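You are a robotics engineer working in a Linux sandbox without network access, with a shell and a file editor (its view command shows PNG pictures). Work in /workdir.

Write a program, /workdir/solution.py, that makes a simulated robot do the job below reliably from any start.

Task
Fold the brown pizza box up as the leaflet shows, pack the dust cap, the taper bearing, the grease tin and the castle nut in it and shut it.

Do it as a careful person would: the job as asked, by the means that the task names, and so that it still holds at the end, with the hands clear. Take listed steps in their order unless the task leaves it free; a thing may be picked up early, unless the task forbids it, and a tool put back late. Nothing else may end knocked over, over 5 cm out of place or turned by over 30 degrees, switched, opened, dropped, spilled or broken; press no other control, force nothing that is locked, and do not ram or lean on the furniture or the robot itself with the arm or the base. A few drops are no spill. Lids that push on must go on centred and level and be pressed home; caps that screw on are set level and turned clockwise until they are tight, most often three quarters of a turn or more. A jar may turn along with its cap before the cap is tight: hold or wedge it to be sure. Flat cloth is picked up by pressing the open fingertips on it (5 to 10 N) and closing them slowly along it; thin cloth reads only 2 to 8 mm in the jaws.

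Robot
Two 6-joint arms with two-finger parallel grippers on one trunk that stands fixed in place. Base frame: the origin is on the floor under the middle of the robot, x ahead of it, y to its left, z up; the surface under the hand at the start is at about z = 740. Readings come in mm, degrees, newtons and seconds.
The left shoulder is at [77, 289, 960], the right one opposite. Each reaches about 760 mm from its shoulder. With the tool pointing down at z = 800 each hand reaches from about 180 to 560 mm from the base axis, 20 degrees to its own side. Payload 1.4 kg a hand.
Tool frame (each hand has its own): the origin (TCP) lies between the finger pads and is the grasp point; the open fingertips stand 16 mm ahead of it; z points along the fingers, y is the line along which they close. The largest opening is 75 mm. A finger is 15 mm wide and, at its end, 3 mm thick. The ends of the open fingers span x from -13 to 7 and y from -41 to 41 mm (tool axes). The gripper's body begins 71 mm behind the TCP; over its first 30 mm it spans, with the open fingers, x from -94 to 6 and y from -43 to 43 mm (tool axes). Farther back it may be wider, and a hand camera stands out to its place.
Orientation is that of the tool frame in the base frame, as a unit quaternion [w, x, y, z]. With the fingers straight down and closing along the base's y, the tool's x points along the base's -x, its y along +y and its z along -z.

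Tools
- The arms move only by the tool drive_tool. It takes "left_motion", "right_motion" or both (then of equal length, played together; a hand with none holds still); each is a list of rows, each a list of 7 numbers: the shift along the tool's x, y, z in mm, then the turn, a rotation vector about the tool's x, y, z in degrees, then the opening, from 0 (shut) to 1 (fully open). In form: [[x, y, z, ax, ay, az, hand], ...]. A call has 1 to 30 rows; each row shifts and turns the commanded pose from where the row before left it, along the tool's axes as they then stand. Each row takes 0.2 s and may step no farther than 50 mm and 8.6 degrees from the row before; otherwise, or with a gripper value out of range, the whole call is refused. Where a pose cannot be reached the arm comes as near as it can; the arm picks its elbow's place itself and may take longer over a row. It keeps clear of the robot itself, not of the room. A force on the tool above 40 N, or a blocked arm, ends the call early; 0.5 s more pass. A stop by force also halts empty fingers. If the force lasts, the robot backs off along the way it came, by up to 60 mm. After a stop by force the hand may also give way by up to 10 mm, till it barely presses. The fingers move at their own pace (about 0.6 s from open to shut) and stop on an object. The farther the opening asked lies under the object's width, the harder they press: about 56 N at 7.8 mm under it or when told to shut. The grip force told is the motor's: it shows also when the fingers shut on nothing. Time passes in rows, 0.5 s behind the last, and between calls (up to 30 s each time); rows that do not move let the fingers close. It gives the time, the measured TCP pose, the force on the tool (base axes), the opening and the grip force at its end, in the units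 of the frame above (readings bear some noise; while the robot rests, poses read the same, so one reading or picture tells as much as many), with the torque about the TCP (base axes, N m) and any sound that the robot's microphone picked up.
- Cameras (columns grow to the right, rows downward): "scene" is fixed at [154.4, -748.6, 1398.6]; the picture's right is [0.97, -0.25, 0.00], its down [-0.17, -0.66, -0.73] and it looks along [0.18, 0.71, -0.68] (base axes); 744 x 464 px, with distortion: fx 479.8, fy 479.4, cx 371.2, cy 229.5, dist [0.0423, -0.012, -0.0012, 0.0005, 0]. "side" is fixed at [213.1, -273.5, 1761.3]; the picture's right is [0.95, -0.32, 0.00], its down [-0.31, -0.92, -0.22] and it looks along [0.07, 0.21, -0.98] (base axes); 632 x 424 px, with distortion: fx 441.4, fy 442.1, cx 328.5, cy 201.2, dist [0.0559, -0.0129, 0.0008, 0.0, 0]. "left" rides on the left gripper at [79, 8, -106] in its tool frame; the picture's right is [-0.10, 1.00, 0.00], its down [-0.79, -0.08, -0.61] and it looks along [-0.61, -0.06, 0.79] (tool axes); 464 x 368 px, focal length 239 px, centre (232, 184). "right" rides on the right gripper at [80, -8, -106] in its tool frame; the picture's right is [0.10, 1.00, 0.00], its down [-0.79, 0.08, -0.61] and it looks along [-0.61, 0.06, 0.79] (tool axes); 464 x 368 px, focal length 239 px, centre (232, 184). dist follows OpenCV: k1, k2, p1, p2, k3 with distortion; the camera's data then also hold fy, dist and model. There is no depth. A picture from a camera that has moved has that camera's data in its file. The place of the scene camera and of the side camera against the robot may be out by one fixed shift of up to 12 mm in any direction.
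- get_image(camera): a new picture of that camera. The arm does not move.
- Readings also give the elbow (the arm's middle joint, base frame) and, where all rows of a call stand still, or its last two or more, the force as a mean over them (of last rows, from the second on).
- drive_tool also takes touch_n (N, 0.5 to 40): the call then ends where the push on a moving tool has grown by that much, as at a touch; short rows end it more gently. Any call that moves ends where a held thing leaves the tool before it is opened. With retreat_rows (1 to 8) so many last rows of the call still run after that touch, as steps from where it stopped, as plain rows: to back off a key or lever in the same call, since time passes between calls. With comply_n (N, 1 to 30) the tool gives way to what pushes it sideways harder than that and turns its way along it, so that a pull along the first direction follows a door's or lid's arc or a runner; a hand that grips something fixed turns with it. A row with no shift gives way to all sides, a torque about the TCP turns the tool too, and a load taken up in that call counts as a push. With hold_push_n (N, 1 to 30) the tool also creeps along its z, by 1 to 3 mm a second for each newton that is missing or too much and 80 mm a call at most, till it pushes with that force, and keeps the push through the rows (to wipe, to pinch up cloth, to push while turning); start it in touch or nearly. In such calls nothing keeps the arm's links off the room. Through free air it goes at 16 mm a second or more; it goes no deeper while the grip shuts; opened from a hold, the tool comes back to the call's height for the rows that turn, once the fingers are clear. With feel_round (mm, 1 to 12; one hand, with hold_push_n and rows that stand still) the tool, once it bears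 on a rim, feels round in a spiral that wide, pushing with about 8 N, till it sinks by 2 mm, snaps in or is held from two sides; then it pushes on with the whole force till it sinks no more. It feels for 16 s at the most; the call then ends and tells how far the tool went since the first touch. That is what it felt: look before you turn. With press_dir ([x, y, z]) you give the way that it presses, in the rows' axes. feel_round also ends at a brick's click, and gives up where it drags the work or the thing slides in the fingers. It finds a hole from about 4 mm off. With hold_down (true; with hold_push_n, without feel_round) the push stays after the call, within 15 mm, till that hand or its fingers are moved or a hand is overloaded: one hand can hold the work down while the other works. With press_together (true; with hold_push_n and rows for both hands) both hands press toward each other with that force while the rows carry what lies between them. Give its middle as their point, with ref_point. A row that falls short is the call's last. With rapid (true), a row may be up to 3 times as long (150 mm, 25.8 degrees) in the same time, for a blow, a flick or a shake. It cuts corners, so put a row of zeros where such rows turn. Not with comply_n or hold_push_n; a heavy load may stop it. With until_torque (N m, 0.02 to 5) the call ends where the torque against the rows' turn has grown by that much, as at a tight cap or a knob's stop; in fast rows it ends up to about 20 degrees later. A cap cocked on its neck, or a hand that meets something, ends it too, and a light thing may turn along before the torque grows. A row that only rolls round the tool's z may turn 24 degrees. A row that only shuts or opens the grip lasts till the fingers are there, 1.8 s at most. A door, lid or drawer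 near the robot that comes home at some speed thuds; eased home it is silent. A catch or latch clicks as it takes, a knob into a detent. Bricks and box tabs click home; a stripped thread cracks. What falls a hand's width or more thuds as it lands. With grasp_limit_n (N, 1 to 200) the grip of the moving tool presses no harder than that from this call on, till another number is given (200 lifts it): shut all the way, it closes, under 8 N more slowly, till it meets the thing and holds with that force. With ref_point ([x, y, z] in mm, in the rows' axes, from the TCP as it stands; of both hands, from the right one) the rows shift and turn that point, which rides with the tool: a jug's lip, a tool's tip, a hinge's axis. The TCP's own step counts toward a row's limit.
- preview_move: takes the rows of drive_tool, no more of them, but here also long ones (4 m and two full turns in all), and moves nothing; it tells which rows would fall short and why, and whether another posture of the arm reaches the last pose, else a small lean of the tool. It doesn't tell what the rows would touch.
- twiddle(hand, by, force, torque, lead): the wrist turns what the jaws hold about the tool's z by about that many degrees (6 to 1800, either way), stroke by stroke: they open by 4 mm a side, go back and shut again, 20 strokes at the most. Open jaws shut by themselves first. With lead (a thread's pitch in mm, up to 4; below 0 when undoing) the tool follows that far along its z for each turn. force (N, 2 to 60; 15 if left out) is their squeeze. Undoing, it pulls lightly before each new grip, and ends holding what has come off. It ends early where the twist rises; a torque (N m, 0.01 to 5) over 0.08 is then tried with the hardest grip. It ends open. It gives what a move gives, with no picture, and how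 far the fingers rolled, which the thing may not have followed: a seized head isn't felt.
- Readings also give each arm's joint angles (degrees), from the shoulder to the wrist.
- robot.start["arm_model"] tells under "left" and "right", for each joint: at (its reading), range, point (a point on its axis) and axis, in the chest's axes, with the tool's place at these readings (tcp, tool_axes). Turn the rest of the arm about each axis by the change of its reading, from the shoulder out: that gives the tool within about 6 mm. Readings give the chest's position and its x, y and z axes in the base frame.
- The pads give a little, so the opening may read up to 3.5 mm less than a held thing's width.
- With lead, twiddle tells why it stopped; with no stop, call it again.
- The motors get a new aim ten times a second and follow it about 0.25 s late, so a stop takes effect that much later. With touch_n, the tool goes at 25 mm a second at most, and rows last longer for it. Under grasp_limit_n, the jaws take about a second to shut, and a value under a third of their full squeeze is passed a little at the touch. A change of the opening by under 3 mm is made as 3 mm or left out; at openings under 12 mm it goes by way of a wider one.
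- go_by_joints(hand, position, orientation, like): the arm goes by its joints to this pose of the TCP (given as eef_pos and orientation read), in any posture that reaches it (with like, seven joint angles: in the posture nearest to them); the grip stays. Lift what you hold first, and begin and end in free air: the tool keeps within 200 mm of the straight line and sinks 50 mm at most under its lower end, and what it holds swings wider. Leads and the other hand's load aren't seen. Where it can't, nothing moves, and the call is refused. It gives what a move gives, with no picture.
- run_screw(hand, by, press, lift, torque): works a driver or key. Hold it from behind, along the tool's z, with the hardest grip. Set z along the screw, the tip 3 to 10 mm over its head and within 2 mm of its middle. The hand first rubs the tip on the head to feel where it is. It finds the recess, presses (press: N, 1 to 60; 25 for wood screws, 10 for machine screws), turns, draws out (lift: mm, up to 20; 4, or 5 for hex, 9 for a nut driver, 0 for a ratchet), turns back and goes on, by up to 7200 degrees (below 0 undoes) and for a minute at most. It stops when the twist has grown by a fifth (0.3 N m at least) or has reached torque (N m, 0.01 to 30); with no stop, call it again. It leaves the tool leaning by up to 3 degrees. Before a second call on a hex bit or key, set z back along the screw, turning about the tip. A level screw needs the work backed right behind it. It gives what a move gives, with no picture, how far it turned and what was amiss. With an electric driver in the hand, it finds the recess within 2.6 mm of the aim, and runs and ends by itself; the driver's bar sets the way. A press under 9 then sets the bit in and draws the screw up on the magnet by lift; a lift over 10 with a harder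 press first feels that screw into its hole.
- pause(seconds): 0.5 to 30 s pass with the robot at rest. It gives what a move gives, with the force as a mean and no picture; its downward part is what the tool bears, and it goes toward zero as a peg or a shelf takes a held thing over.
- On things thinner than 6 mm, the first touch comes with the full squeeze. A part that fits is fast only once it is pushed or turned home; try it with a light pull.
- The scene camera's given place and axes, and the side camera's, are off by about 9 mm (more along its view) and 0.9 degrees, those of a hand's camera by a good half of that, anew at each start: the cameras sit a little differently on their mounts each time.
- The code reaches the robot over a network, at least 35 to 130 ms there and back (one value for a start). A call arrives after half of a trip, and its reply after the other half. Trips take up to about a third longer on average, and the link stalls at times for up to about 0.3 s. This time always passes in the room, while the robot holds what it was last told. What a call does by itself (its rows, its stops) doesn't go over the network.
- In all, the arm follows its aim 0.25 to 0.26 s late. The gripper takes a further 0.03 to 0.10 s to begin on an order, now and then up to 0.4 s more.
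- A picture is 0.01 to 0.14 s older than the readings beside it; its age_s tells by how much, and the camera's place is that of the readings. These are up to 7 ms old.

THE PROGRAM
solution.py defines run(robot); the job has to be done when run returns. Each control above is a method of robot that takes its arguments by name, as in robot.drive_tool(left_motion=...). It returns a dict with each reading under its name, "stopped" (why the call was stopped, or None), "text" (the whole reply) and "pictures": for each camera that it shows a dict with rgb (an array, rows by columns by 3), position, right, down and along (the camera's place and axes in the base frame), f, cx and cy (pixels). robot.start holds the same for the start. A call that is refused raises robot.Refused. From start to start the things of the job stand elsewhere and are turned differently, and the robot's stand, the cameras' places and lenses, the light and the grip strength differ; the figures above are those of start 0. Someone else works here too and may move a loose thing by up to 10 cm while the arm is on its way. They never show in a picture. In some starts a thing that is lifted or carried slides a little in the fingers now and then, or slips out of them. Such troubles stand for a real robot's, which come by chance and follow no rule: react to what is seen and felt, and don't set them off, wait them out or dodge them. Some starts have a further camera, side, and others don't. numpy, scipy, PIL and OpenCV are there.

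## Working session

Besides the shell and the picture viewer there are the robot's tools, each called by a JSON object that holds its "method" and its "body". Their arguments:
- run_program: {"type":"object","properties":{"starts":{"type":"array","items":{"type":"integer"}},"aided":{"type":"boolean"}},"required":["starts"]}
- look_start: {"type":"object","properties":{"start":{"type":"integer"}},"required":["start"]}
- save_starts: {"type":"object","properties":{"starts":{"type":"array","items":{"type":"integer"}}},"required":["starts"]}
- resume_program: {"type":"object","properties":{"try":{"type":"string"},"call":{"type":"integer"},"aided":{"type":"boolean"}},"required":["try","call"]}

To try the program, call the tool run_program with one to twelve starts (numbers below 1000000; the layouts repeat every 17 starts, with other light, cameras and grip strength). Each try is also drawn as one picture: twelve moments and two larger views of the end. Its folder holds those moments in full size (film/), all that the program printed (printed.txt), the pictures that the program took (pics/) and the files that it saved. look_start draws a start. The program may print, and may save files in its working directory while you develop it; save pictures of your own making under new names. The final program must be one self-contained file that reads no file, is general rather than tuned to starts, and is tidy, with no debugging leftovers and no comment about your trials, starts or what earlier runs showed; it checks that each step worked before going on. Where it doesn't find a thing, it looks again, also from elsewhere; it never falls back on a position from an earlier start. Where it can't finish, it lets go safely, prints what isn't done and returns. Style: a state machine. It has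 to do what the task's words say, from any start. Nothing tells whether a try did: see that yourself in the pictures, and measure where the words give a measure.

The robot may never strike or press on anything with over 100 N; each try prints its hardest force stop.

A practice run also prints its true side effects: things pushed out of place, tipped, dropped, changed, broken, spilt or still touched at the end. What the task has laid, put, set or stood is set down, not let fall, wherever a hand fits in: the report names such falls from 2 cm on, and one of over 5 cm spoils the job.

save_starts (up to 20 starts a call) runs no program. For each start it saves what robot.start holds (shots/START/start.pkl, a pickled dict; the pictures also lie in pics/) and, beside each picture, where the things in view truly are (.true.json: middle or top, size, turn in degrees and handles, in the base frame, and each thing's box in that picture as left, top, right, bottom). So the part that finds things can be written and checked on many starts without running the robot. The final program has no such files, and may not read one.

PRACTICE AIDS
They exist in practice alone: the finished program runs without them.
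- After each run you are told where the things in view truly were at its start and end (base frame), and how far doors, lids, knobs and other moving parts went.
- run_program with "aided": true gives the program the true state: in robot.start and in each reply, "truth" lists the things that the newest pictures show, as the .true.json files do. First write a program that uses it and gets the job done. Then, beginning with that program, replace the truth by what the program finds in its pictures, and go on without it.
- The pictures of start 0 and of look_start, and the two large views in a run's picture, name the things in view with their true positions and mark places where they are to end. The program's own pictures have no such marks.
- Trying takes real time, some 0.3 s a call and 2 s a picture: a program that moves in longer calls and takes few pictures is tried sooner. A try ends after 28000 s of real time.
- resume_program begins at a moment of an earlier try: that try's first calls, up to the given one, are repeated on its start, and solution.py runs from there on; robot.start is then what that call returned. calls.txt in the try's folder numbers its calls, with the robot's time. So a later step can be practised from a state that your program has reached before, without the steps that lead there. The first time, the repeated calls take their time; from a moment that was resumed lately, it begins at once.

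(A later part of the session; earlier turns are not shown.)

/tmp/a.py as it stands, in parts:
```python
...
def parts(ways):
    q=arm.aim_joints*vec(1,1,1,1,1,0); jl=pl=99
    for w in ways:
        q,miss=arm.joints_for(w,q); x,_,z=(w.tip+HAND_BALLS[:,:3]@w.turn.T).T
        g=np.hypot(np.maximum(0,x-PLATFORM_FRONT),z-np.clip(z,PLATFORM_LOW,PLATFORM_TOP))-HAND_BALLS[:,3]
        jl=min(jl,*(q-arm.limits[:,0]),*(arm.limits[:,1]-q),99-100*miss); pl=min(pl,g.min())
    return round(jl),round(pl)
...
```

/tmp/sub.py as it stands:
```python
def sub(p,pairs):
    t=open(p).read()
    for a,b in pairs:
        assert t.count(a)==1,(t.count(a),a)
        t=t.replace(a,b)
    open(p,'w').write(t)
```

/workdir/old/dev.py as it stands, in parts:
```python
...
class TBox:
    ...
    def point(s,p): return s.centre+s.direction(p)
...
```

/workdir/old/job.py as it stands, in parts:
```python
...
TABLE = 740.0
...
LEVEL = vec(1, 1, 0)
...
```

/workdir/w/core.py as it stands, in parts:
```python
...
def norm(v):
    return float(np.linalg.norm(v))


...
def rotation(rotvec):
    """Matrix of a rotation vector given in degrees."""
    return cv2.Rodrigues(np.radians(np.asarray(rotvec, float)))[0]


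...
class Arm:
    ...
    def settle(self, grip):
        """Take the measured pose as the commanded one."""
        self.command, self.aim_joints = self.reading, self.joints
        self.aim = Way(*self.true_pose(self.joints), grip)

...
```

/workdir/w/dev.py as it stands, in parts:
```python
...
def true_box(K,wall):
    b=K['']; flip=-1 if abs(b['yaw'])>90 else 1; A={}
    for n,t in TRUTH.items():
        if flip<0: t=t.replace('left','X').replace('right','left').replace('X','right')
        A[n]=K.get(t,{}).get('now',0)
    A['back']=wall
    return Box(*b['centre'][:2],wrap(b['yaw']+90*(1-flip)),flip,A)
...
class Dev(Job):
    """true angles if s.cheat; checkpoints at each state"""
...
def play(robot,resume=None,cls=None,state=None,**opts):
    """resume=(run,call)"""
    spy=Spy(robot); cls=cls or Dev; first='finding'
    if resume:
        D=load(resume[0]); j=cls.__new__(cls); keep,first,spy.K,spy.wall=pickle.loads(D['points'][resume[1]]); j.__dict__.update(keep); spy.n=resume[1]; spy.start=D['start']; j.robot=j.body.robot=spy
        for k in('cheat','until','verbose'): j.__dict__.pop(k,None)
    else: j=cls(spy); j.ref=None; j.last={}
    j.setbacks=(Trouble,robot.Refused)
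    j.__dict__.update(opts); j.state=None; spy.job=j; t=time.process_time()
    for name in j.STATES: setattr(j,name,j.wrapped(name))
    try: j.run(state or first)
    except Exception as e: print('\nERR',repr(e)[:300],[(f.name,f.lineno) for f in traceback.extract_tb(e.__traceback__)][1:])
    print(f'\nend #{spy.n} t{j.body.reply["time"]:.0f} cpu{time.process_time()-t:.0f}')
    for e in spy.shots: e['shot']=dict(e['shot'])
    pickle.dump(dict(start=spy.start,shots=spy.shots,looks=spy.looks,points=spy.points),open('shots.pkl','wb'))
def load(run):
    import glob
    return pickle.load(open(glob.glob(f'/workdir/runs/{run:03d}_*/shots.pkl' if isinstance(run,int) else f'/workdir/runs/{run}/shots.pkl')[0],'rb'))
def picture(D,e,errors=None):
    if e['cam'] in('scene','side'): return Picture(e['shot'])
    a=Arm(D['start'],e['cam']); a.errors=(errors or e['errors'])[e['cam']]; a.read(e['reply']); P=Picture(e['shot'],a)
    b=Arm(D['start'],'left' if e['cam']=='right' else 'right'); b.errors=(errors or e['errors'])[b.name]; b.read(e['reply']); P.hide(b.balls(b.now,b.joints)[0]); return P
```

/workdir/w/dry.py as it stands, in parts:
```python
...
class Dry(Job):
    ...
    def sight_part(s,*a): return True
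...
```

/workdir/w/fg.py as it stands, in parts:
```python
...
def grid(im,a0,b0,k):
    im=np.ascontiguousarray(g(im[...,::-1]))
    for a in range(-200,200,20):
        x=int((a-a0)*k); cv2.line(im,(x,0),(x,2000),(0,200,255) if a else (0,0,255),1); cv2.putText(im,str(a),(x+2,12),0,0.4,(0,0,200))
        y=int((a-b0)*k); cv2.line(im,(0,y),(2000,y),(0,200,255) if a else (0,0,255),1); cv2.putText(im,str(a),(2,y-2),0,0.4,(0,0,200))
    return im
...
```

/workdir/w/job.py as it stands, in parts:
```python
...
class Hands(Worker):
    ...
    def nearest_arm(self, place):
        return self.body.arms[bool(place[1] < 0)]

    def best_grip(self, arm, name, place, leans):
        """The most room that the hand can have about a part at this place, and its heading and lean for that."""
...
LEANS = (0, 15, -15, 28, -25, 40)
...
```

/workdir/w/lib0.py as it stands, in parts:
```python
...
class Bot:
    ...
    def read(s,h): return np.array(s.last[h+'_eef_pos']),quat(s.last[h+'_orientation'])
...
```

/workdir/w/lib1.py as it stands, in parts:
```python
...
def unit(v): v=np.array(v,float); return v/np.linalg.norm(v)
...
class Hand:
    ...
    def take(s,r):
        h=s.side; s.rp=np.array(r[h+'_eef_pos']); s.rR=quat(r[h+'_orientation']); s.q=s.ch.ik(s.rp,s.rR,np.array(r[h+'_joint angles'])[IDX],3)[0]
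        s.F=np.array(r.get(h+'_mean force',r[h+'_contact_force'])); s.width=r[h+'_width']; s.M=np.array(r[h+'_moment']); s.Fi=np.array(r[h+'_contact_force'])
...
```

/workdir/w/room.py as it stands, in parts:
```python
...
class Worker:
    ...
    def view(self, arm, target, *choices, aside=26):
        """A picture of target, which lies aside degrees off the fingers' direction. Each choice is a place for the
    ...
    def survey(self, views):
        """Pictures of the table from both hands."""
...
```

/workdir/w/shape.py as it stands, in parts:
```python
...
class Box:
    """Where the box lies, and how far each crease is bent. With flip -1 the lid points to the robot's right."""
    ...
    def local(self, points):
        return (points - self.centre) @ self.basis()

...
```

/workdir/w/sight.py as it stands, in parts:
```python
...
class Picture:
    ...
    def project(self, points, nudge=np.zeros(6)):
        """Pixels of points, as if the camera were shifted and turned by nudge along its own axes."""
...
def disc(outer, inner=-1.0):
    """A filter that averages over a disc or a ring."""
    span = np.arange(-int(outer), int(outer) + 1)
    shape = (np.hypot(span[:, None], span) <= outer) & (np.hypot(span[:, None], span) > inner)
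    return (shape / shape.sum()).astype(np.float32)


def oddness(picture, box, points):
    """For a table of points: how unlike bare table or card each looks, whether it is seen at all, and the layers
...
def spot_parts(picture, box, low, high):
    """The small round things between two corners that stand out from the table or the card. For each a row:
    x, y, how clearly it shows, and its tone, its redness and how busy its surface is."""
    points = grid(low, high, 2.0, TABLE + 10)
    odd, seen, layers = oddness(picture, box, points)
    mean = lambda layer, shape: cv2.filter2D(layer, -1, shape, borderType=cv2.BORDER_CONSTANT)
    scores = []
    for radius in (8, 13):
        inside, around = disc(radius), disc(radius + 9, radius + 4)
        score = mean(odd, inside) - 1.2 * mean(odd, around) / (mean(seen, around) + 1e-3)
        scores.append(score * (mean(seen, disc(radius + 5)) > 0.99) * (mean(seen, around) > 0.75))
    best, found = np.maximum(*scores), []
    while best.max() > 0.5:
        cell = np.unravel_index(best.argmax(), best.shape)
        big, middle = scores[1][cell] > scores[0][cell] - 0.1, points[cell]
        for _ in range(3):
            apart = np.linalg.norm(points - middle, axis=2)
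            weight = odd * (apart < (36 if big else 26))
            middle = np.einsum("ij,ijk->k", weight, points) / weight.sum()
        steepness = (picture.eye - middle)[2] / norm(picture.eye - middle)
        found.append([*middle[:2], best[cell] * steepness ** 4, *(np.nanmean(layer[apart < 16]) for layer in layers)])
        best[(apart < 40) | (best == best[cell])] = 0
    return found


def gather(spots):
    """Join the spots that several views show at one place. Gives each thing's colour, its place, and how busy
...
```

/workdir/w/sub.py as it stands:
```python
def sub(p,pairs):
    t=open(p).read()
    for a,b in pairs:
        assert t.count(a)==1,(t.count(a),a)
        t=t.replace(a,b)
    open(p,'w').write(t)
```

```bash
cd /workdir; cat > w/x92.py <<'EOF'
from dev import *
class X(Dev):
    def clearing(s):
        s.body.take(s.robot.r.start)
        for a in s.body.arms: a.settle(0)
        n='taper bearing'; place=s.parts[n]; print(s.parts)
        things=s.things
        def spy(pictures,*a):
            for p in pictures: print(np.array(spot_parts(p,s.box,*a)).round(2).tolist())
            t=things(pictures,*a); print('things',t); return t
        s.things=spy
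        arm=s.nearest_arm(place)
        sides = [rotation(UP * turned) @ unit((arm.points[0] - place) * LEVEL) for turned in (0, 45, -45, 85, -85)]
        eyes = [(place + far * side + UP * high, side) for far, high in ((70, 270), (130, 270), (200, 290), (270, 310)) for side in sides]
        print(s.sight_part(n,[s.view(arm,place,*eyes,aside=16)],170))
        print(s.sight_part(n,s.survey(SURVEY),1400))
        return 'done'
EOF
cat > solution.py <<'EOF'
import sys; sys.path.insert(0,'/workdir/w')
from x92 import *
def run(robot): play(robot, resume=('091_start44',75), cls=X, state='clearing')
EOF
```

```text
(no output)
```

{"method": "resume_program", "body": {"try": "090_start44", "call": 85, "aided": true}}

```text
start 44: the program ran to its end; ended at 189 s after 24 calls; force stops 0; side effects: none; picture: runs/092_start44/film.png
truly, at the start (base frame, mm): brown pizza box middle [290.0, -5.0, 741.0], turned 18.0 degrees; dust cap middle [380.0, -444.0, 749.0], turned 38.0 degrees; brown pizza box inside top [290.0, -3.0, 743.0], turned 18.0 degrees; taper bearing middle [220.0, -367.0, 749.0], turned -127.0 degrees; grease tin middle [408.0, 328.0, 749.0], turned 16.0 degrees; castle nut middle [522.0, 99.0, 749.0], turned 3.0 degrees; brown pizza box wall top middle [334.0, -141.0, 741.0], turned to -0.0 degrees (shut 90.0, open 0.0); brown pizza box front wall middle [325.0, -114.0, 741.0], turned to -0.0 degrees (shut 90.0, open 0.0); brown pizza box inner wall middle [343.0, -169.0, 741.0], turned to -0.0 degrees (shut 90.0, open 0.0); brown pizza box left front ear middle [221.0, -148.0, 741.0], turned to -0.0 degrees (shut 90.0, open 0.0); brown pizza box lid flap middle [189.0, 308.0, 741.0], turned to 0.0 degrees (shut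 90.0, open 0.0); brown pizza box right lid wing middle [314.0, 242.0, 741.0], turned to 0.0 degrees (shut 90.0, open 0.0); brown pizza box right front ear middle [430.0, -80.0, 741.0], turned to -0.0 degrees (shut 90.0, open 0.0); brown pizza box left side middle [186.0, -39.0, 741.0], turned to -0.0 degrees (shut 90.0, open 0.0); brown pizza box lid middle [221.0, 209.0, 741.0], turned to -0.0 degrees (shut 90.0, open 0.0); brown pizza box right side middle [394.0, 29.0, 741.0], turned to -0.0 degrees (shut 90.0, open 0.0)
truly, at the end (base frame, mm): brown pizza box middle [290.0, -5.0, 741.0], turned 18.0 degrees; dust cap middle [380.0, -444.0, 749.0], turned 38.0 degrees; brown pizza box inside top [290.0, -3.0, 743.0], turned 18.0 degrees; taper bearing middle [204.0, -314.0, 749.0], turned -131.0 degrees; grease tin middle [408.0, 328.0, 749.0], turned 16.0 degrees; castle nut middle [522.0, 99.0, 749.0], turned 3.0 degrees; brown pizza box right lid wing middle [314.0, 242.0, 741.0], turned to 0.0 degrees (shut 90.0, open 0.0); brown pizza box lid flap middle [189.0, 308.0, 741.0], turned to 0.0 degrees (shut 90.0, open 0.0); brown pizza box lid middle [221.0, 209.0, 741.0], turned to -0.0 degrees (shut 90.0, open 0.0); brown pizza box inner wall middle [343.0, -169.0, 741.0], turned to -0.0 degrees (shut 90.0, open 0.0); brown pizza box left front ear middle [221.0, -148.0, 741.0], turned to -0.0 degrees (shut 90.0, open 0.0); brown pizza box right back ear middle [359.0, 138.0, 741.0], turned to 0.0 degrees (shut 90.0, open 0.0); brown pizza box wall top middle [334.0, -141.0, 741.0], turned to -0.0 degrees (shut 90.0, open 0.0); brown pizza box left lid wing middle [125.0, 181.0, 741.0], turned to 0.0 degrees (shut 90.0, open 0.0); brown pizza box back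 wall middle [255.0, 104.0, 741.0], turned to -0.0 degrees (shut 90.0, open 0.0); brown pizza box front wall middle [325.0, -114.0, 741.0], turned to -0.0 degrees (shut 90.0, open 0.0)
truly, parts that move: brown pizza box wall top turns from 90 (shut) to 0 (open) degrees: -0 at the start, -0 to -0 on the way, -0 at the end; brown pizza box front wall turns from 90 (shut) to 0 (open) degrees: -0 at the start, -0 to -0 on the way, -0 at the end; brown pizza box inner wall turns from 90 (shut) to 0 (open) degrees: -0 at the start, -0 to -0 on the way, -0 at the end; brown pizza box left front ear turns from 90 (shut) to 0 (open) degrees: -0 at the start, -0 to -0 on the way, -0 at the end; brown pizza box lid flap turns from 90 (shut) to 0 (open) degrees: 0 at the start, 0 to 0 on the way, 0 at the end; brown pizza box right lid wing turns from 90 (shut) to 0 (open) degrees: 0 at the start, 0 to 0 on the way, 0 at the end; brown pizza box right front ear turns from 90 (shut) to 0 (open) degrees: -0 at the start, -0 to -0 on the way, -0 at the end; brown pizza box left side turns from 90 (shut) to 0 (open) degrees: -0 at the start, -0 to -0 on the way, -0 at the end

#75 clearing t134 {'grease tin': array([408.1, 335.5, 740. ]), 'dust cap': array([ 389.3, -435.3,  740. ]), 'taper bearing': array([ 228.1, -361. ,  740. ]), 'castle nut': array([525.1, 109. , 740. ])}
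[[378.81, -432.84, 0.23, 0.43, -0.01, 0.04], [208.48, -311.22, 0.49, 0.27, -0.06, 0.06]]
things [('steel', array([ 208.5, -311.2,  740. ]), np.float64(0.05656121298670769)), ('steel', array([ 378.8, -432.8,  740. ]), np.float64(0.03817343339323998))]
True
[[519.58, 109.17, 0.26, 1.41, 0.11, 0.15]]
[[408.8, 336.5, 0.73, 1.65, 0.4, 0.11], [526.27, 109.68, 0.63, 1.11, 0.06, 0.16]]
[[411.7, 335.25, 0.66, 1.78, 0.4, 0.09], [529.27, 109.15, 0.25, 1.2, 0.06, 0.15]]
[]
[[523.48, 109.54, 0.18, 1.33, 0.09, 0.16], [397.54, 334.42, 0.33, 1.01, 0.32, 0.1]]
[[204.45, -308.59, 0.54, 0.29, -0.04, 0.08], [387.64, -440.86, 0.17, 0.37, -0.01, 0.02]]
[]
[]
[]
[[389.06, -432.76, 0.5, 0.4, -0.01, 0.03]]
things [('red', array([407.7, 335.6, 740. ]), np.float64(0.10174867787187938)), ('brass', array([525.1, 109.5, 740. ]), np.float64(0.15377817393473234)), ('steel', array([ 388.7, -434.8,  740. ]), np.float64(0.0279263134993458)), ('steel', array([ 204.4, -308.6,  740. ]), np.float64(0.07874134927988052))]
True

!The box is folded, packed and shut. 
end #99 t189 cpu7
```

```bash
cd /workdir; ls runs/092_start44 runs/092_start44/pics | head -30; awk 'NR>=100 && NR<=175{printf "%s:%s%s ",$1,$2,substr($4,1,1)}' runs/090_start44/calls.txt; echo; diff <(head -75 runs/090_start44/calls.txt) <(head -75 runs/091_start44/calls.txt) | head; diff runs/090_start44/solution.py w/built_090.py && echo same; cat w/build.py
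```

```text
runs/092_start44:
calls.txt
film
film.png
pics
printed.txt
shots.pkl
solution.py

runs/092_start44/pics:
109_right.json
109_right.png
111_left.json
111_left.png
113_left.json
113_left.png
116_left.json
116_left.png
118_left.json
118_left.png
120_left.json
120_left.png
124_right.json
124_right.png
126_right.json
126_right.png
128_right.json
128_right.png
130_right.json
130_right.png
100:179.3d 101:184.0d 102:184.1g 103:187.1d 104:187.1g 105:190.3d 106:190.4g 107:193.2d 108:193.2g 109:197.2d 110:197.3g 111:200.5d 112:204.9d 113:204.9g 114:208.6d 115:208.6g 116:211.4d 117:211.5g 118:213.5d 119:213.5g 120:215.5d 121:215.6g 122:218.2d 123:218.2g 124:220.2d 125:224.1d 126:224.1g 127:226.9d 128:227.0g 129:229.0d 130:229.0g 131:231.0d 132:231.1g 133:233.7d 134:233.7g 135:235.7d 136:240.3d 137:240.3g 138:241.9d 139:243.9d 140:245.4d 141:247.4d 142:247.5g 143:251.1d 144:251.2g 145:253.9d 146:254.0g 147:256.0d 148:256.0g 149:258.0d 150:258.1g 151:260.7d 152:260.7g 153:262.7d 154:266.6d 155:266.6g 156:269.4d 157:269.5g 158:271.5d 159:271.5g 160:273.5d 161:273.6g 162:276.2d 163:276.2g 164:278.2d 165:282.8d 166:282.9g 167:286.5d 168:286.5g 169:289.8d 170:289.9g 171:293.1d 172:293.1g 173:296.1d 174:296.2g 175:300.2d 
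2,30c2,30
< 2 4.4 s drive_tool
< 3 4.4 s get_image
< 4 4.5 s get_image
< 5 8.1 s drive_tool
< 6 8.2 s get_image
< 7 11.4 s drive_tool
< 8 15.0 s drive_tool
< 9 15.0 s get_image
< 10 18.2 s drive_tool
same
"""python3 w/build.py [out] : joins the modules into one file"""
import re,sys
HEAD='''"""Folds the pizza box as its leaflet shows, packs the four parts in it and shuts it.

The program is a state machine (class Job, at the end). Each state looks at the box, does one piece of work, and
looks again; it names the next state only when the pictures show its own part done. Lengths are in mm, angles in
degrees and forces in N.
"""
'''
out=HEAD
for m in ('core','shape','sight','room','job'):
    t=open(f'/workdir/w/{m}.py').read()
    t=re.sub(r'^from (core|shape|sight|room) import \*\n+','\n',t)
    t=re.sub(r'^ *self\.trace\(.*\n','',t,flags=re.M)
    out+=t.rstrip('\n')+'\n\n'
out=out.rstrip('\n')+'\n'
assert 'trace(' not in out.replace('np.trace(','')
compile(out,'solution.py','exec')
open(sys.argv[1] if len(sys.argv)>1 else '/workdir/solution.py','w').write(out)
print(len(out.split('\n')),'lines')
```

```bash
cd /workdir; python3 - <<'EOF'
s=open('w/x92.py').read()
i=s.index('        arm=s.nearest_arm')
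s=s[:i]+'''        s.survey=lambda v:[]
        for p in ((204,-311),(200,-308),(208,-311),(195,-260),(190,-120),(200,-480)):
            s.parts[n]=place=vec(*p,740); arm=s.nearest_arm(place)
            sides = [rotation(UP * turned) @ unit((arm.points[0] - place) * LEVEL) for turned in (0, 45, -45, 85, -85)]
            eyes = [(place + far * side + UP * high, side) for far, high in ((70, 270), (130, 270), (200, 290), (270, 310)) for side in sides]
            P=s.view(arm,place,*eyes,aside=16); print(p,'eye',P.eye,'px',P.project(place)); s.sight_part(n,[P],170)
        return 'done'
'''
s=s.replace("; print('things',t)","")
open('w/x92.py','w').write(s)
EOF
```

```text
(no output)
```

{"method": "resume_program", "body": {"try": "090_start44", "call": 85, "aided": true}}

```text
start 44: the program ran to its end; ended at 177 s after 13 calls; force stops 0; side effects: none; picture: runs/093_start44/film.png
truly, at the start (base frame, mm): brown pizza box middle [290.0, -5.0, 741.0], turned 18.0 degrees; dust cap middle [380.0, -444.0, 749.0], turned 38.0 degrees; brown pizza box inside top [290.0, -3.0, 743.0], turned 18.0 degrees; taper bearing middle [220.0, -367.0, 749.0], turned -127.0 degrees; grease tin middle [408.0, 328.0, 749.0], turned 16.0 degrees; castle nut middle [522.0, 99.0, 749.0], turned 3.0 degrees; brown pizza box wall top middle [334.0, -141.0, 741.0], turned to -0.0 degrees (shut 90.0, open 0.0); brown pizza box front wall middle [325.0, -114.0, 741.0], turned to -0.0 degrees (shut 90.0, open 0.0); brown pizza box inner wall middle [343.0, -169.0, 741.0], turned to -0.0 degrees (shut 90.0, open 0.0); brown pizza box left front ear middle [221.0, -148.0, 741.0], turned to -0.0 degrees (shut 90.0, open 0.0); brown pizza box lid flap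 middle [189.0, 308.0, 741.0], turned to 0.0 degrees (shut 90.0, open 0.0); brown pizza box right lid wing middle [314.0, 242.0, 741.0], turned to 0.0 degrees (shut 90.0, open 0.0); brown pizza box right front ear middle [430.0, -80.0, 741.0], turned to -0.0 degrees (shut 90.0, open 0.0); brown pizza box left side middle [186.0, -39.0, 741.0], turned to -0.0 degrees (shut 90.0, open 0.0); brown pizza box lid middle [221.0, 209.0, 741.0], turned to -0.0 degrees (shut 90.0, open 0.0); brown pizza box right side middle [394.0, 29.0, 741.0], turned to -0.0 degrees (shut 90.0, open 0.0)
truly, at the end (base frame, mm): brown pizza box middle [290.0, -5.0, 741.0], turned 18.0 degrees; dust cap middle [380.0, -444.0, 749.0], turned 38.0 degrees; brown pizza box inside top [290.0, -3.0, 743.0], turned 18.0 degrees; taper bearing middle [204.0, -314.0, 749.0], turned -131.0 degrees; grease tin middle [408.0, 328.0, 749.0], turned 16.0 degrees; castle nut middle [522.0, 99.0, 749.0], turned 3.0 degrees; brown pizza box right lid wing middle [314.0, 242.0, 741.0], turned to 0.0 degrees (shut 90.0, open 0.0); brown pizza box lid flap middle [189.0, 308.0, 741.0], turned to 0.0 degrees (shut 90.0, open 0.0); brown pizza box lid middle [221.0, 209.0, 741.0], turned to -0.0 degrees (shut 90.0, open 0.0); brown pizza box inner wall middle [343.0, -169.0, 741.0], turned to -0.0 degrees (shut 90.0, open 0.0); brown pizza box left front ear middle [221.0, -148.0, 741.0], turned to -0.0 degrees (shut 90.0, open 0.0); brown pizza box right back ear middle [359.0, 138.0, 741.0], turned to 0.0 degrees (shut 90.0, open 0.0); brown pizza box wall top middle [334.0, -141.0, 741.0], turned to -0.0 degrees (shut 90.0, open 0.0); brown pizza box left lid wing middle [125.0, 181.0, 741.0], turned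 to 0.0 degrees (shut 90.0, open 0.0); brown pizza box back wall middle [255.0, 104.0, 741.0], turned to -0.0 degrees (shut 90.0, open 0.0); brown pizza box front wall middle [325.0, -114.0, 741.0], turned to -0.0 degrees (shut 90.0, open 0.0)
truly, parts that move: brown pizza box wall top turns from 90 (shut) to 0 (open) degrees: -0 at the start, -0 to -0 on the way, -0 at the end; brown pizza box front wall turns from 90 (shut) to 0 (open) degrees: -0 at the start, -0 to -0 on the way, -0 at the end; brown pizza box inner wall turns from 90 (shut) to 0 (open) degrees: -0 at the start, -0 to -0 on the way, -0 at the end; brown pizza box left front ear turns from 90 (shut) to 0 (open) degrees: -0 at the start, -0 to -0 on the way, -0 at the end; brown pizza box lid flap turns from 90 (shut) to 0 (open) degrees: 0 at the start, 0 to 0 on the way, 0 at the end; brown pizza box right lid wing turns from 90 (shut) to 0 (open) degrees: 0 at the start, 0 to 0 on the way, 0 at the end; brown pizza box right front ear turns from 90 (shut) to 0 (open) degrees: -0 at the start, -0 to -0 on the way, -0 at the end; brown pizza box left side turns from 90 (shut) to 0 (open) degrees: -0 at the start, -0 to -0 on the way, -0 at the end

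#75 clearing t134 {'grease tin': array([408.1, 335.5, 740. ]), 'dust cap': array([ 389.3, -435.3,  740. ]), 'taper bearing': array([ 228.1, -361. ,  740. ]), 'castle nut': array([525.1, 109. , 740. ])}
(204, -311) eye [ 150.  -353.2 1008.3] px [224.7  82. ]
[]
(200, -308) eye [ 146.9 -351.7 1007.9] px [225.6  82.7]
[]
(208, -311) eye [ 152.4 -354.4 1009.5] px [224.   85.2]
[]
(195, -260) eye [ 161.6 -319.4 1008.8] px [227.   82.7]
[[206.35, -309.99, 0.48, 0.29, -0.04, 0.04]]
(190, -120) eye [ 148.1 -175.6 1008.8] px [226.1  85.8]
[]
(200, -480) eye [ 157.2 -426.  1009.2] px [227.2  84.2]
[]

!The box is folded, packed and shut. 
end #88 t176 cpu1
```

```bash
cd /workdir; cat > /tmp/v.py <<'EOF'
import sys; sys.path.insert(0,'/workdir/w')
from dev import *
D=load('093_start44'); ims=[]; odds=[]
for e in D['shots'][:6]:
    P=picture(D,e); im=e['shot']['rgb'].copy(); im[P.open==0]//=2; ims.append(im)
    box=Box(*e['box'][:4]); pts=grid((122,-480),(374,-140),2.0,TABLE+10); o,seen,_=oddness(P,box,pts)
    odds.append(cv2.resize(np.dstack([o*255,o*255,o*255+(1-seen)*120]).astype(np.uint8),(464,344),interpolation=cv2.INTER_NEAREST))
cv2.imwrite('/tmp/v.png',np.vstack([np.hstack([ims[0],ims[3],ims[5]]),np.hstack([odds[0],odds[3],odds[5]])])[...,::-1])
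EOF
export OMP_NUM_THREADS=1; python3 /tmp/v.py
```

```text
(no output)
```

View /tmp/v.png

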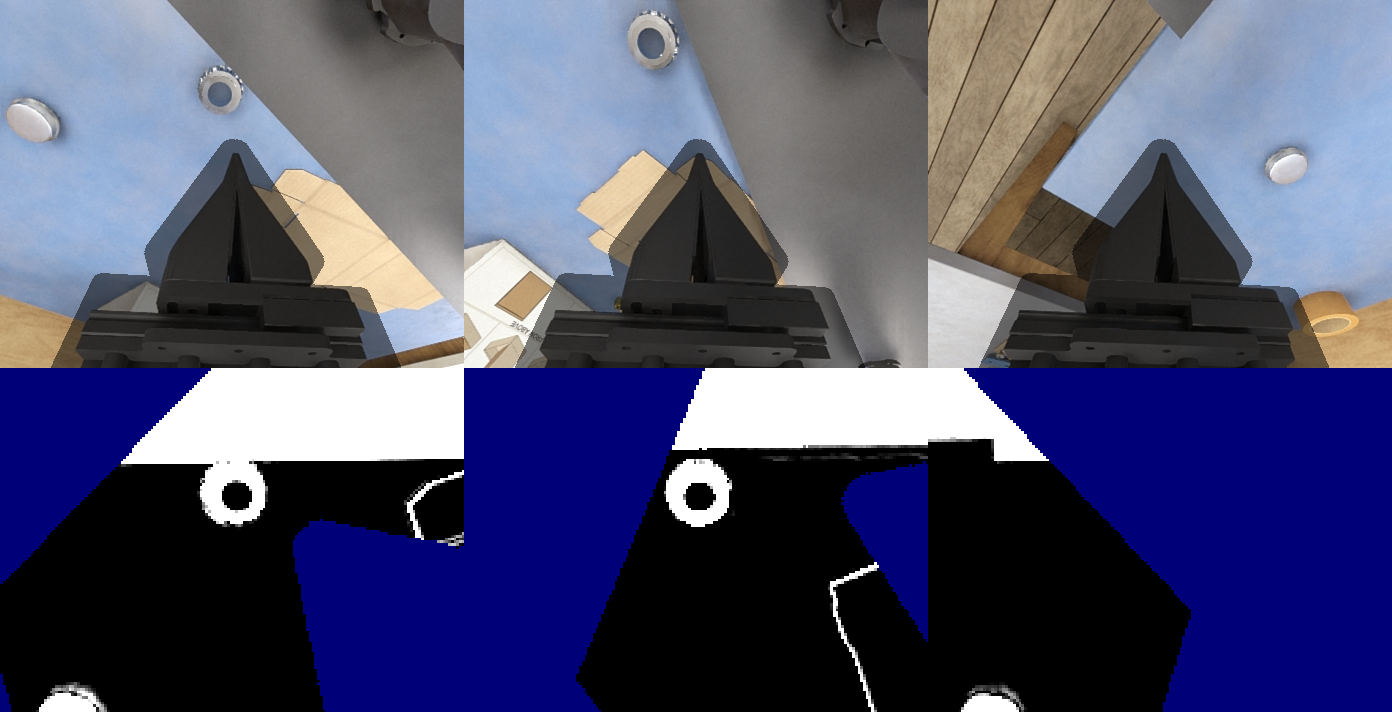

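```bash
cd /workdir; ls -la runs/*/shots.pkl | awk '{print $5/1e6, $9}' | sed 's/runs\///; s/\/shots.pkl//' | awk '{printf "%s(%.0f) ",$2,$1}'; echo; grep -n "def cloud" -A14 w/shape.py; grep -n "def contains" -A5 w/shape.py; grep -n "^NET" -B3 -A24 w/shape.py; ls shots | tr '\n' ' '
```

```text
064_start1(4) 064_start10(4) 064_start15(4) 064_start3(4) 064_start8(4) 064_start9(4) 065_start3(24) 068_start3(28) 069_start3(15) 071_start7(23) 073_start19(28) 075_start21(7) 076_start21(12) 081_start36(33) 084_start36(32) 086_start37(16) 087_start37(17) 088_start37(37) 089_start37(6) 091_start44(29) 092_start44(9) 093_start44(7) 
120:    def cloud(self):
121-        return self.place(np.r_[RIM_PANEL, FACE_PANEL], np.r_[RIM_POINT, FACE_POINT])
122-
123-    def hit(self, eye, rays):
124-        """After how many of their lengths rays from the eye first meet the card."""
125-        first = np.full(len(rays), np.inf)
126-        for number, (turn, shift) in enumerate(zip(*self.frames())):
127-            start, heading = (eye - shift) @ turn, rays @ turn
128-            for face in (-CARD / 2, 0, CARD / 2):
129-                far = (face - start[2]) / np.where(np.abs(heading[:, 2]) < 1e-6, 1e-6, heading[:, 2])
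130-                cell = np.round(2 * (start[:2] + far[:, None] * heading[:, :2] + MAP_CORNER))
131-                u, v = np.clip(cell, 0, (599, 1199)).astype(int).T
132-                first = np.where((NET_MAP[v, u] == number) & (far > 0), np.minimum(first, far), first)
133-        return first
134-
101:    def contains(self, place, margin=0.0):
102-        """Whether a place lies over the floor, by this margin."""
103-        return bool((np.abs(self.local(place)[:2]) < 84 - margin).all())
104-
105-    def frames(self):
106-        """For each panel the matrix and the shift that carry the flat blank's middle plane into the room."""
57-    return [PANELS.index(name), *[number for panel in NET if panel[1] == name for number in carried_by(panel[0])]]
58-
59-
60:NET = net()
61-PANELS = [panel[0] for panel in NET]
62-RESTS = {name: (-80 if "ear" in name else -10, 96 if name in ("back", "lid") else 115) for name in PANELS}
63-MAP_CORNER = vec(150, 220)
64:NET_MAP = net_map()
65-RIM_PANEL, RIM_POINT, RIM_ALONG, RIM_OUT = net_rims()
66-RIM_CUT = NET_MAP[tuple(np.round(2 * ((RIM_POINT + RIM_OUT)[:, :2] + MAP_CORNER)).astype(int).T[::-1])] < 0
67-FACE_CELLS = np.argwhere(NET_MAP[::20, ::20] >= 0) * 20
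68-FACE_PANEL, FACE_POINT = NET_MAP[tuple(FACE_CELLS.T)], np.c_[FACE_CELLS[:, ::-1] / 2 - MAP_CORNER, 0 * FACE_CELLS[:, 0]]
69-
70-
71-class Box:
72-    """Where the box lies, and how far each crease is bent. With flip -1 the lid points to the robot's right."""
73-
74-    def __init__(self, x, y, yaw, flip, angles=()):
75-        self.centre, self.yaw, self.flip = vec(x, y, TABLE), yaw, flip
76-        self.angles = {**dict.fromkeys(PANELS[1:], 0.0), **dict(angles)}
77-
78-    def changed(self, changes):
79-        """A copy with amounts added to any of x, y, yaw and the creases' angles."""
80-        more = lambda name: changes.get(name, 0.0)
81-        return Box(self.centre[0] + more("x"), self.centre[1] + more("y"), self.yaw + more("yaw"), self.flip,
82-                   {name: angle + more(name) for name, angle in self.angles.items()})
83-
84-    def towards(self, other, share):
85-        """A copy that is moved by a share of the way to where the other lies."""
86-        x, y, _ = share * (other.centre - self.centre)
87-        return self.changed({"x": x, "y": y, "yaw": share * (other.yaw - self.yaw)})
88-
0 1 10 11 12 13 14 15 16 2 3 4 5 6 7 8 9 
```

```bash
cd /workdir; cp w/sight.py /tmp/sight_old.py; python3 - <<'EOF'
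exec(open('/workdir/w/sub.py').read())
sub('/workdir/w/sight.py',[
('''    scores = []
    for radius in (8, 13):
        inside, around = disc(radius), disc(radius + 9, radius + 4)
        score = mean(odd, inside) - 1.2 * mean(odd, around) / (mean(seen, around) + 1e-3)
        scores.append(score * (mean(seen, disc(radius + 5)) > 0.99) * (mean(seen, around) > 0.75))
    best, found = np.maximum(*scores), []
    while best.max() > 0.5:
        cell = np.unravel_index(best.argmax(), best.shape)
        big, middle = scores[1][cell] > scores[0][cell] - 0.1, points[cell]
''','''    bulky = (mean(np.float32(mean(seen - odd, disc(20)) < 0.002), disc(21)) > 1e-4) * seen
    odd, scores = odd * (1 - bulky), []
    for radius, bore in ((8, -1), (13, -1), (13, 5)):
        inside, around = disc(radius, bore), disc(radius + 9, radius + 4)
        score = mean(odd, inside) - mean(1.2 * odd + 0.4 * bulky, around) / (mean(seen, around) + 1e-3)
        scores.append(score * (mean(seen, disc(radius + 5)) > 0.99) * (mean(seen, around) > 0.75))
    best, found = np.max(scores, 0), []
    while best.max() > 0.5:
        cell = np.unravel_index(best.argmax(), best.shape)
        big, middle = max(scores[1][cell], scores[2][cell]) > scores[0][cell] - 0.1, points[cell]
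'''),
('''    """The small round things between two corners that stand out from the table or the card. For each a row:
    x, y, how clearly it shows, and its tone, its redness and how busy its surface is."""''',
'''    """The small round things between two corners that stand out from the table or the card, also right beside
    something bulky. For each a row: x, y, how clearly it shows, and its tone, its redness and how busy its surface is."""'''),
])
sub('/workdir/w/dev.py',[
("    pickle.dump(dict(start=spy.start,shots=spy.shots,looks=spy.looks,points=spy.points),open('shots.pkl','wb'))",
 "    pickle.dump(dict(start=spy.start,shots=spy.shots,looks=spy.looks),open('shots.pkl','wb')); import gzip; pickle.dump(dict(start=spy.start,points=spy.points),gzip.open('points.pkl.gz','wb',1))"),
("        D=load(resume[0]); j=","        import gzip; f=f'/workdir/runs/{resume[0]}/points.pkl.gz'; D=pickle.load(gzip.open(f)) if os.path.exists(f) else load(resume[0]); j="),
])
EOF
cat > w/regparts.py <<'EOF'
import sys,glob; sys.path.insert(0,'/workdir/w'); sys.path.insert(0,'/tmp')
from dev import *
import sight_old, sight
for f in sorted(glob.glob('/workdir/runs/*/shots.pkl')):
    D=pickle.load(open(f,'rb'))
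    if not isinstance(D,dict) or 'shots' not in D: continue
    S=[e for e in D['shots'] if e['cam'] in('left','right') and (e.get('tag') in('survey','part') or '09' in f.split('/')[3][:2] and e.get('tag')!='cal') and e.get('box') and e.get('errors')]
    if not S: continue
    out=[]
    for mod in (sight_old,sight):
        good=0; errs=[]; bad=[]; cols=Counter()
        for e in S:
            try: P=picture(D,e)
            except Exception as x: continue
            box=Box(*e['box']); T=true_box(e['K'],e['wall']); tr={n:box.point(T.local(np.array(e['K'][n]['centre']))) for n in PARTS if n in e['K']}
            for s in mod.spot_parts(P,box,(130,-640),(780,640)):
                n=min(tr,key=lambda n:norm(tr[n][:2]-s[:2])); d=norm(tr[n][:2]-s[:2])
                if d<25: good+=1; errs.append(d); cols[gather([s])[0][0]==PARTS[n]]+=1
                else: bad.append((int(s[0]),int(s[1]),round(float(s[2]),2),gather([s])[0][0][0]))
        out.append(f'good {good} err {np.mean(errs):.1f}/{np.max(errs):.0f} wrongcol {cols[False]} bad {bad}')
    print(f.split('/')[3],len(S),*out,sep='\n   ')
EOF
export OMP_NUM_THREADS=1 OPENBLAS_NUM_THREADS=1; timeout 550 python3 w/regparts.py 2>&1 | cut -c1-330
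```

```text
065_start3
   8
   good 11 err 6.2/22 wrongcol 0 bad []
   good 10 err 5.6/11 wrongcol 0 bad [(495, -392, 0.12, 's')]
068_start3
   15
   good 14 err 3.8/21 wrongcol 0 bad [(758, -103, 0.11, 's'), (758, -101, 0.09, 's'), (759, -100, 0.09, 's'), (735, -329, 0.17, 's'), (592, -288, 0.36, 'b'), (689, -226, 0.17, 'b'), (758, -105, 0.09, 's'), (696, -163, 0.17, 'b'), (667, -234, 0.25, 'b'), (651, -35, 0.1, 'b'), (666, -73, 0.11, 'b'), (681, -112, 0.13, 'b'), (590, -
   good 14 err 4.0/21 wrongcol 0 bad [(758, -103, 0.11, 's'), (758, -101, 0.09, 's'), (759, -100, 0.09, 's'), (735, -329, 0.18, 's'), (595, -287, 0.36, 'b'), (689, -226, 0.17, 'b'), (758, -105, 0.09, 's'), (696, -163, 0.17, 'b'), (667, -234, 0.25, 'b'), (652, -38, 0.1, 'b'), (681, -112, 0.13, 'b'), (590, -322, 0.4, 's'), (609, -
073_start19
   10
   good 8 err 2.7/6 wrongcol 0 bad [(736, 481, 0.1, 's')]
   good 8 err 2.7/6 wrongcol 0 bad [(736, 481, 0.1, 's')]
091_start44
   13
   good 14 err 3.6/10 wrongcol 0 bad []
   good 15 err 4.8/16 wrongcol 0 bad []
092_start44
   11
   good 12 err 5.1/11 wrongcol 0 bad []
   good 12 err 5.6/11 wrongcol 0 bad []
093_start44
   6
   good 5 err 6.2/8 wrongcol 0 bad []
   good 8 err 3.9/7 wrongcol 0 bad []
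```

```bash
cd /workdir; cat > /tmp/m.py <<'EOF'
import sys; sys.path.insert(0,'/workdir/w')
from dev import *
D=load('064_start10'); print(type(D), D.keys() if isinstance(D,dict) else len(D)); 
if isinstance(D,dict) and 'shots' in D: print(len(D['shots']), D['shots'][0].keys(), [e.get('tag') for e in D['shots']])
D=load('091_start44'); keep,*_=pickle.loads(D['points'][75]); j=Dev.__new__(Dev); j.__dict__.update(keep); j.box=Box(900,0,0,1); j.parts={'a':vec(0,0,0)}; j.wall=j.wall+vec(300,0,0)
for x in (175,190,205,220,240,260,290):
    row=[]
    for y in (-600,-520,-440,-360,-280,-200,-120,-40):
        p=vec(x,y,740); a=j.nearest_arm(p); r0=j.best_grip(a,'a',p,(0,))[0]; r,h,l=j.best_grip(a,'a',p,LEANS)
        row.append(f'{r0:4.0f}|{r:3.0f}@{l:<3d}')
    print(x,*row)
EOF
export OMP_NUM_THREADS=1 OPENBLAS_NUM_THREADS=1; timeout 550 python3 /tmp/m.py 2>&1 | cut -c1-330; cat start0/pics/000_scene.json | head -c 300
```

```text
<class 'dict'> dict_keys(['start', 'shots'])
1 dict_keys(['n', 'tag', 'cam', 'shot', 'reply', 'K', 'wall', 'errors', 'box']) ['find']
175  -10| -6@-25  -10| -3@-25  -10|  3@-25  -10|  3@-25  -10| -2@-25  -10|  3@-25  -10| -0@-25  -10| -4@-25
190  -10|  3@-25  -10|  3@-25  -10|  3@-25  -10|  3@-25  -10|  3@-25  -10|  3@-25  -10|  3@-25  -10|  3@-25
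205  -10|  2@-25  -10|  5@-25  -10|  5@-25  -10|  5@-25  -10|  5@-25  -10|  5@-25  -10|  5@-25  -10|  6@-25
220   -4|  3@-15   -4|  9@-25   -3|  9@-25   -4| 10@-25   -4|  9@-25   -4| 10@-25   -4| 10@-25   -3|  7@-25
240    7|  9@-15    6| 12@-15    6| 14@-25    7| 14@-25    6| 14@-25    7| 14@-25    6| 14@-25    6| 11@-15
260   14| 14@0     14| 14@0     14| 14@0     14| 14@0     14| 14@0     14| 14@0     14| 14@0     14| 14@0  
290   14| 14@0     14| 14@0     14| 14@0     14| 14@0     14| 14@0     14| 14@0     14| 14@0     14| 14@0  
{"position": [154.4, -748.6, 1398.6], "right": [0.9692, -0.2464, 0.0], "down": [-0.1676, -0.659, -0.7333], "along": [0.1807, 0.7107, -0.6799], "f": 479.8, "cx": 371.2, "cy": 229.5, "fy": 479.4, "dist": [0.0423, -0.012, -0.0012, 0.0005, 0], "model": "radial", "age_s": 0.113}
```

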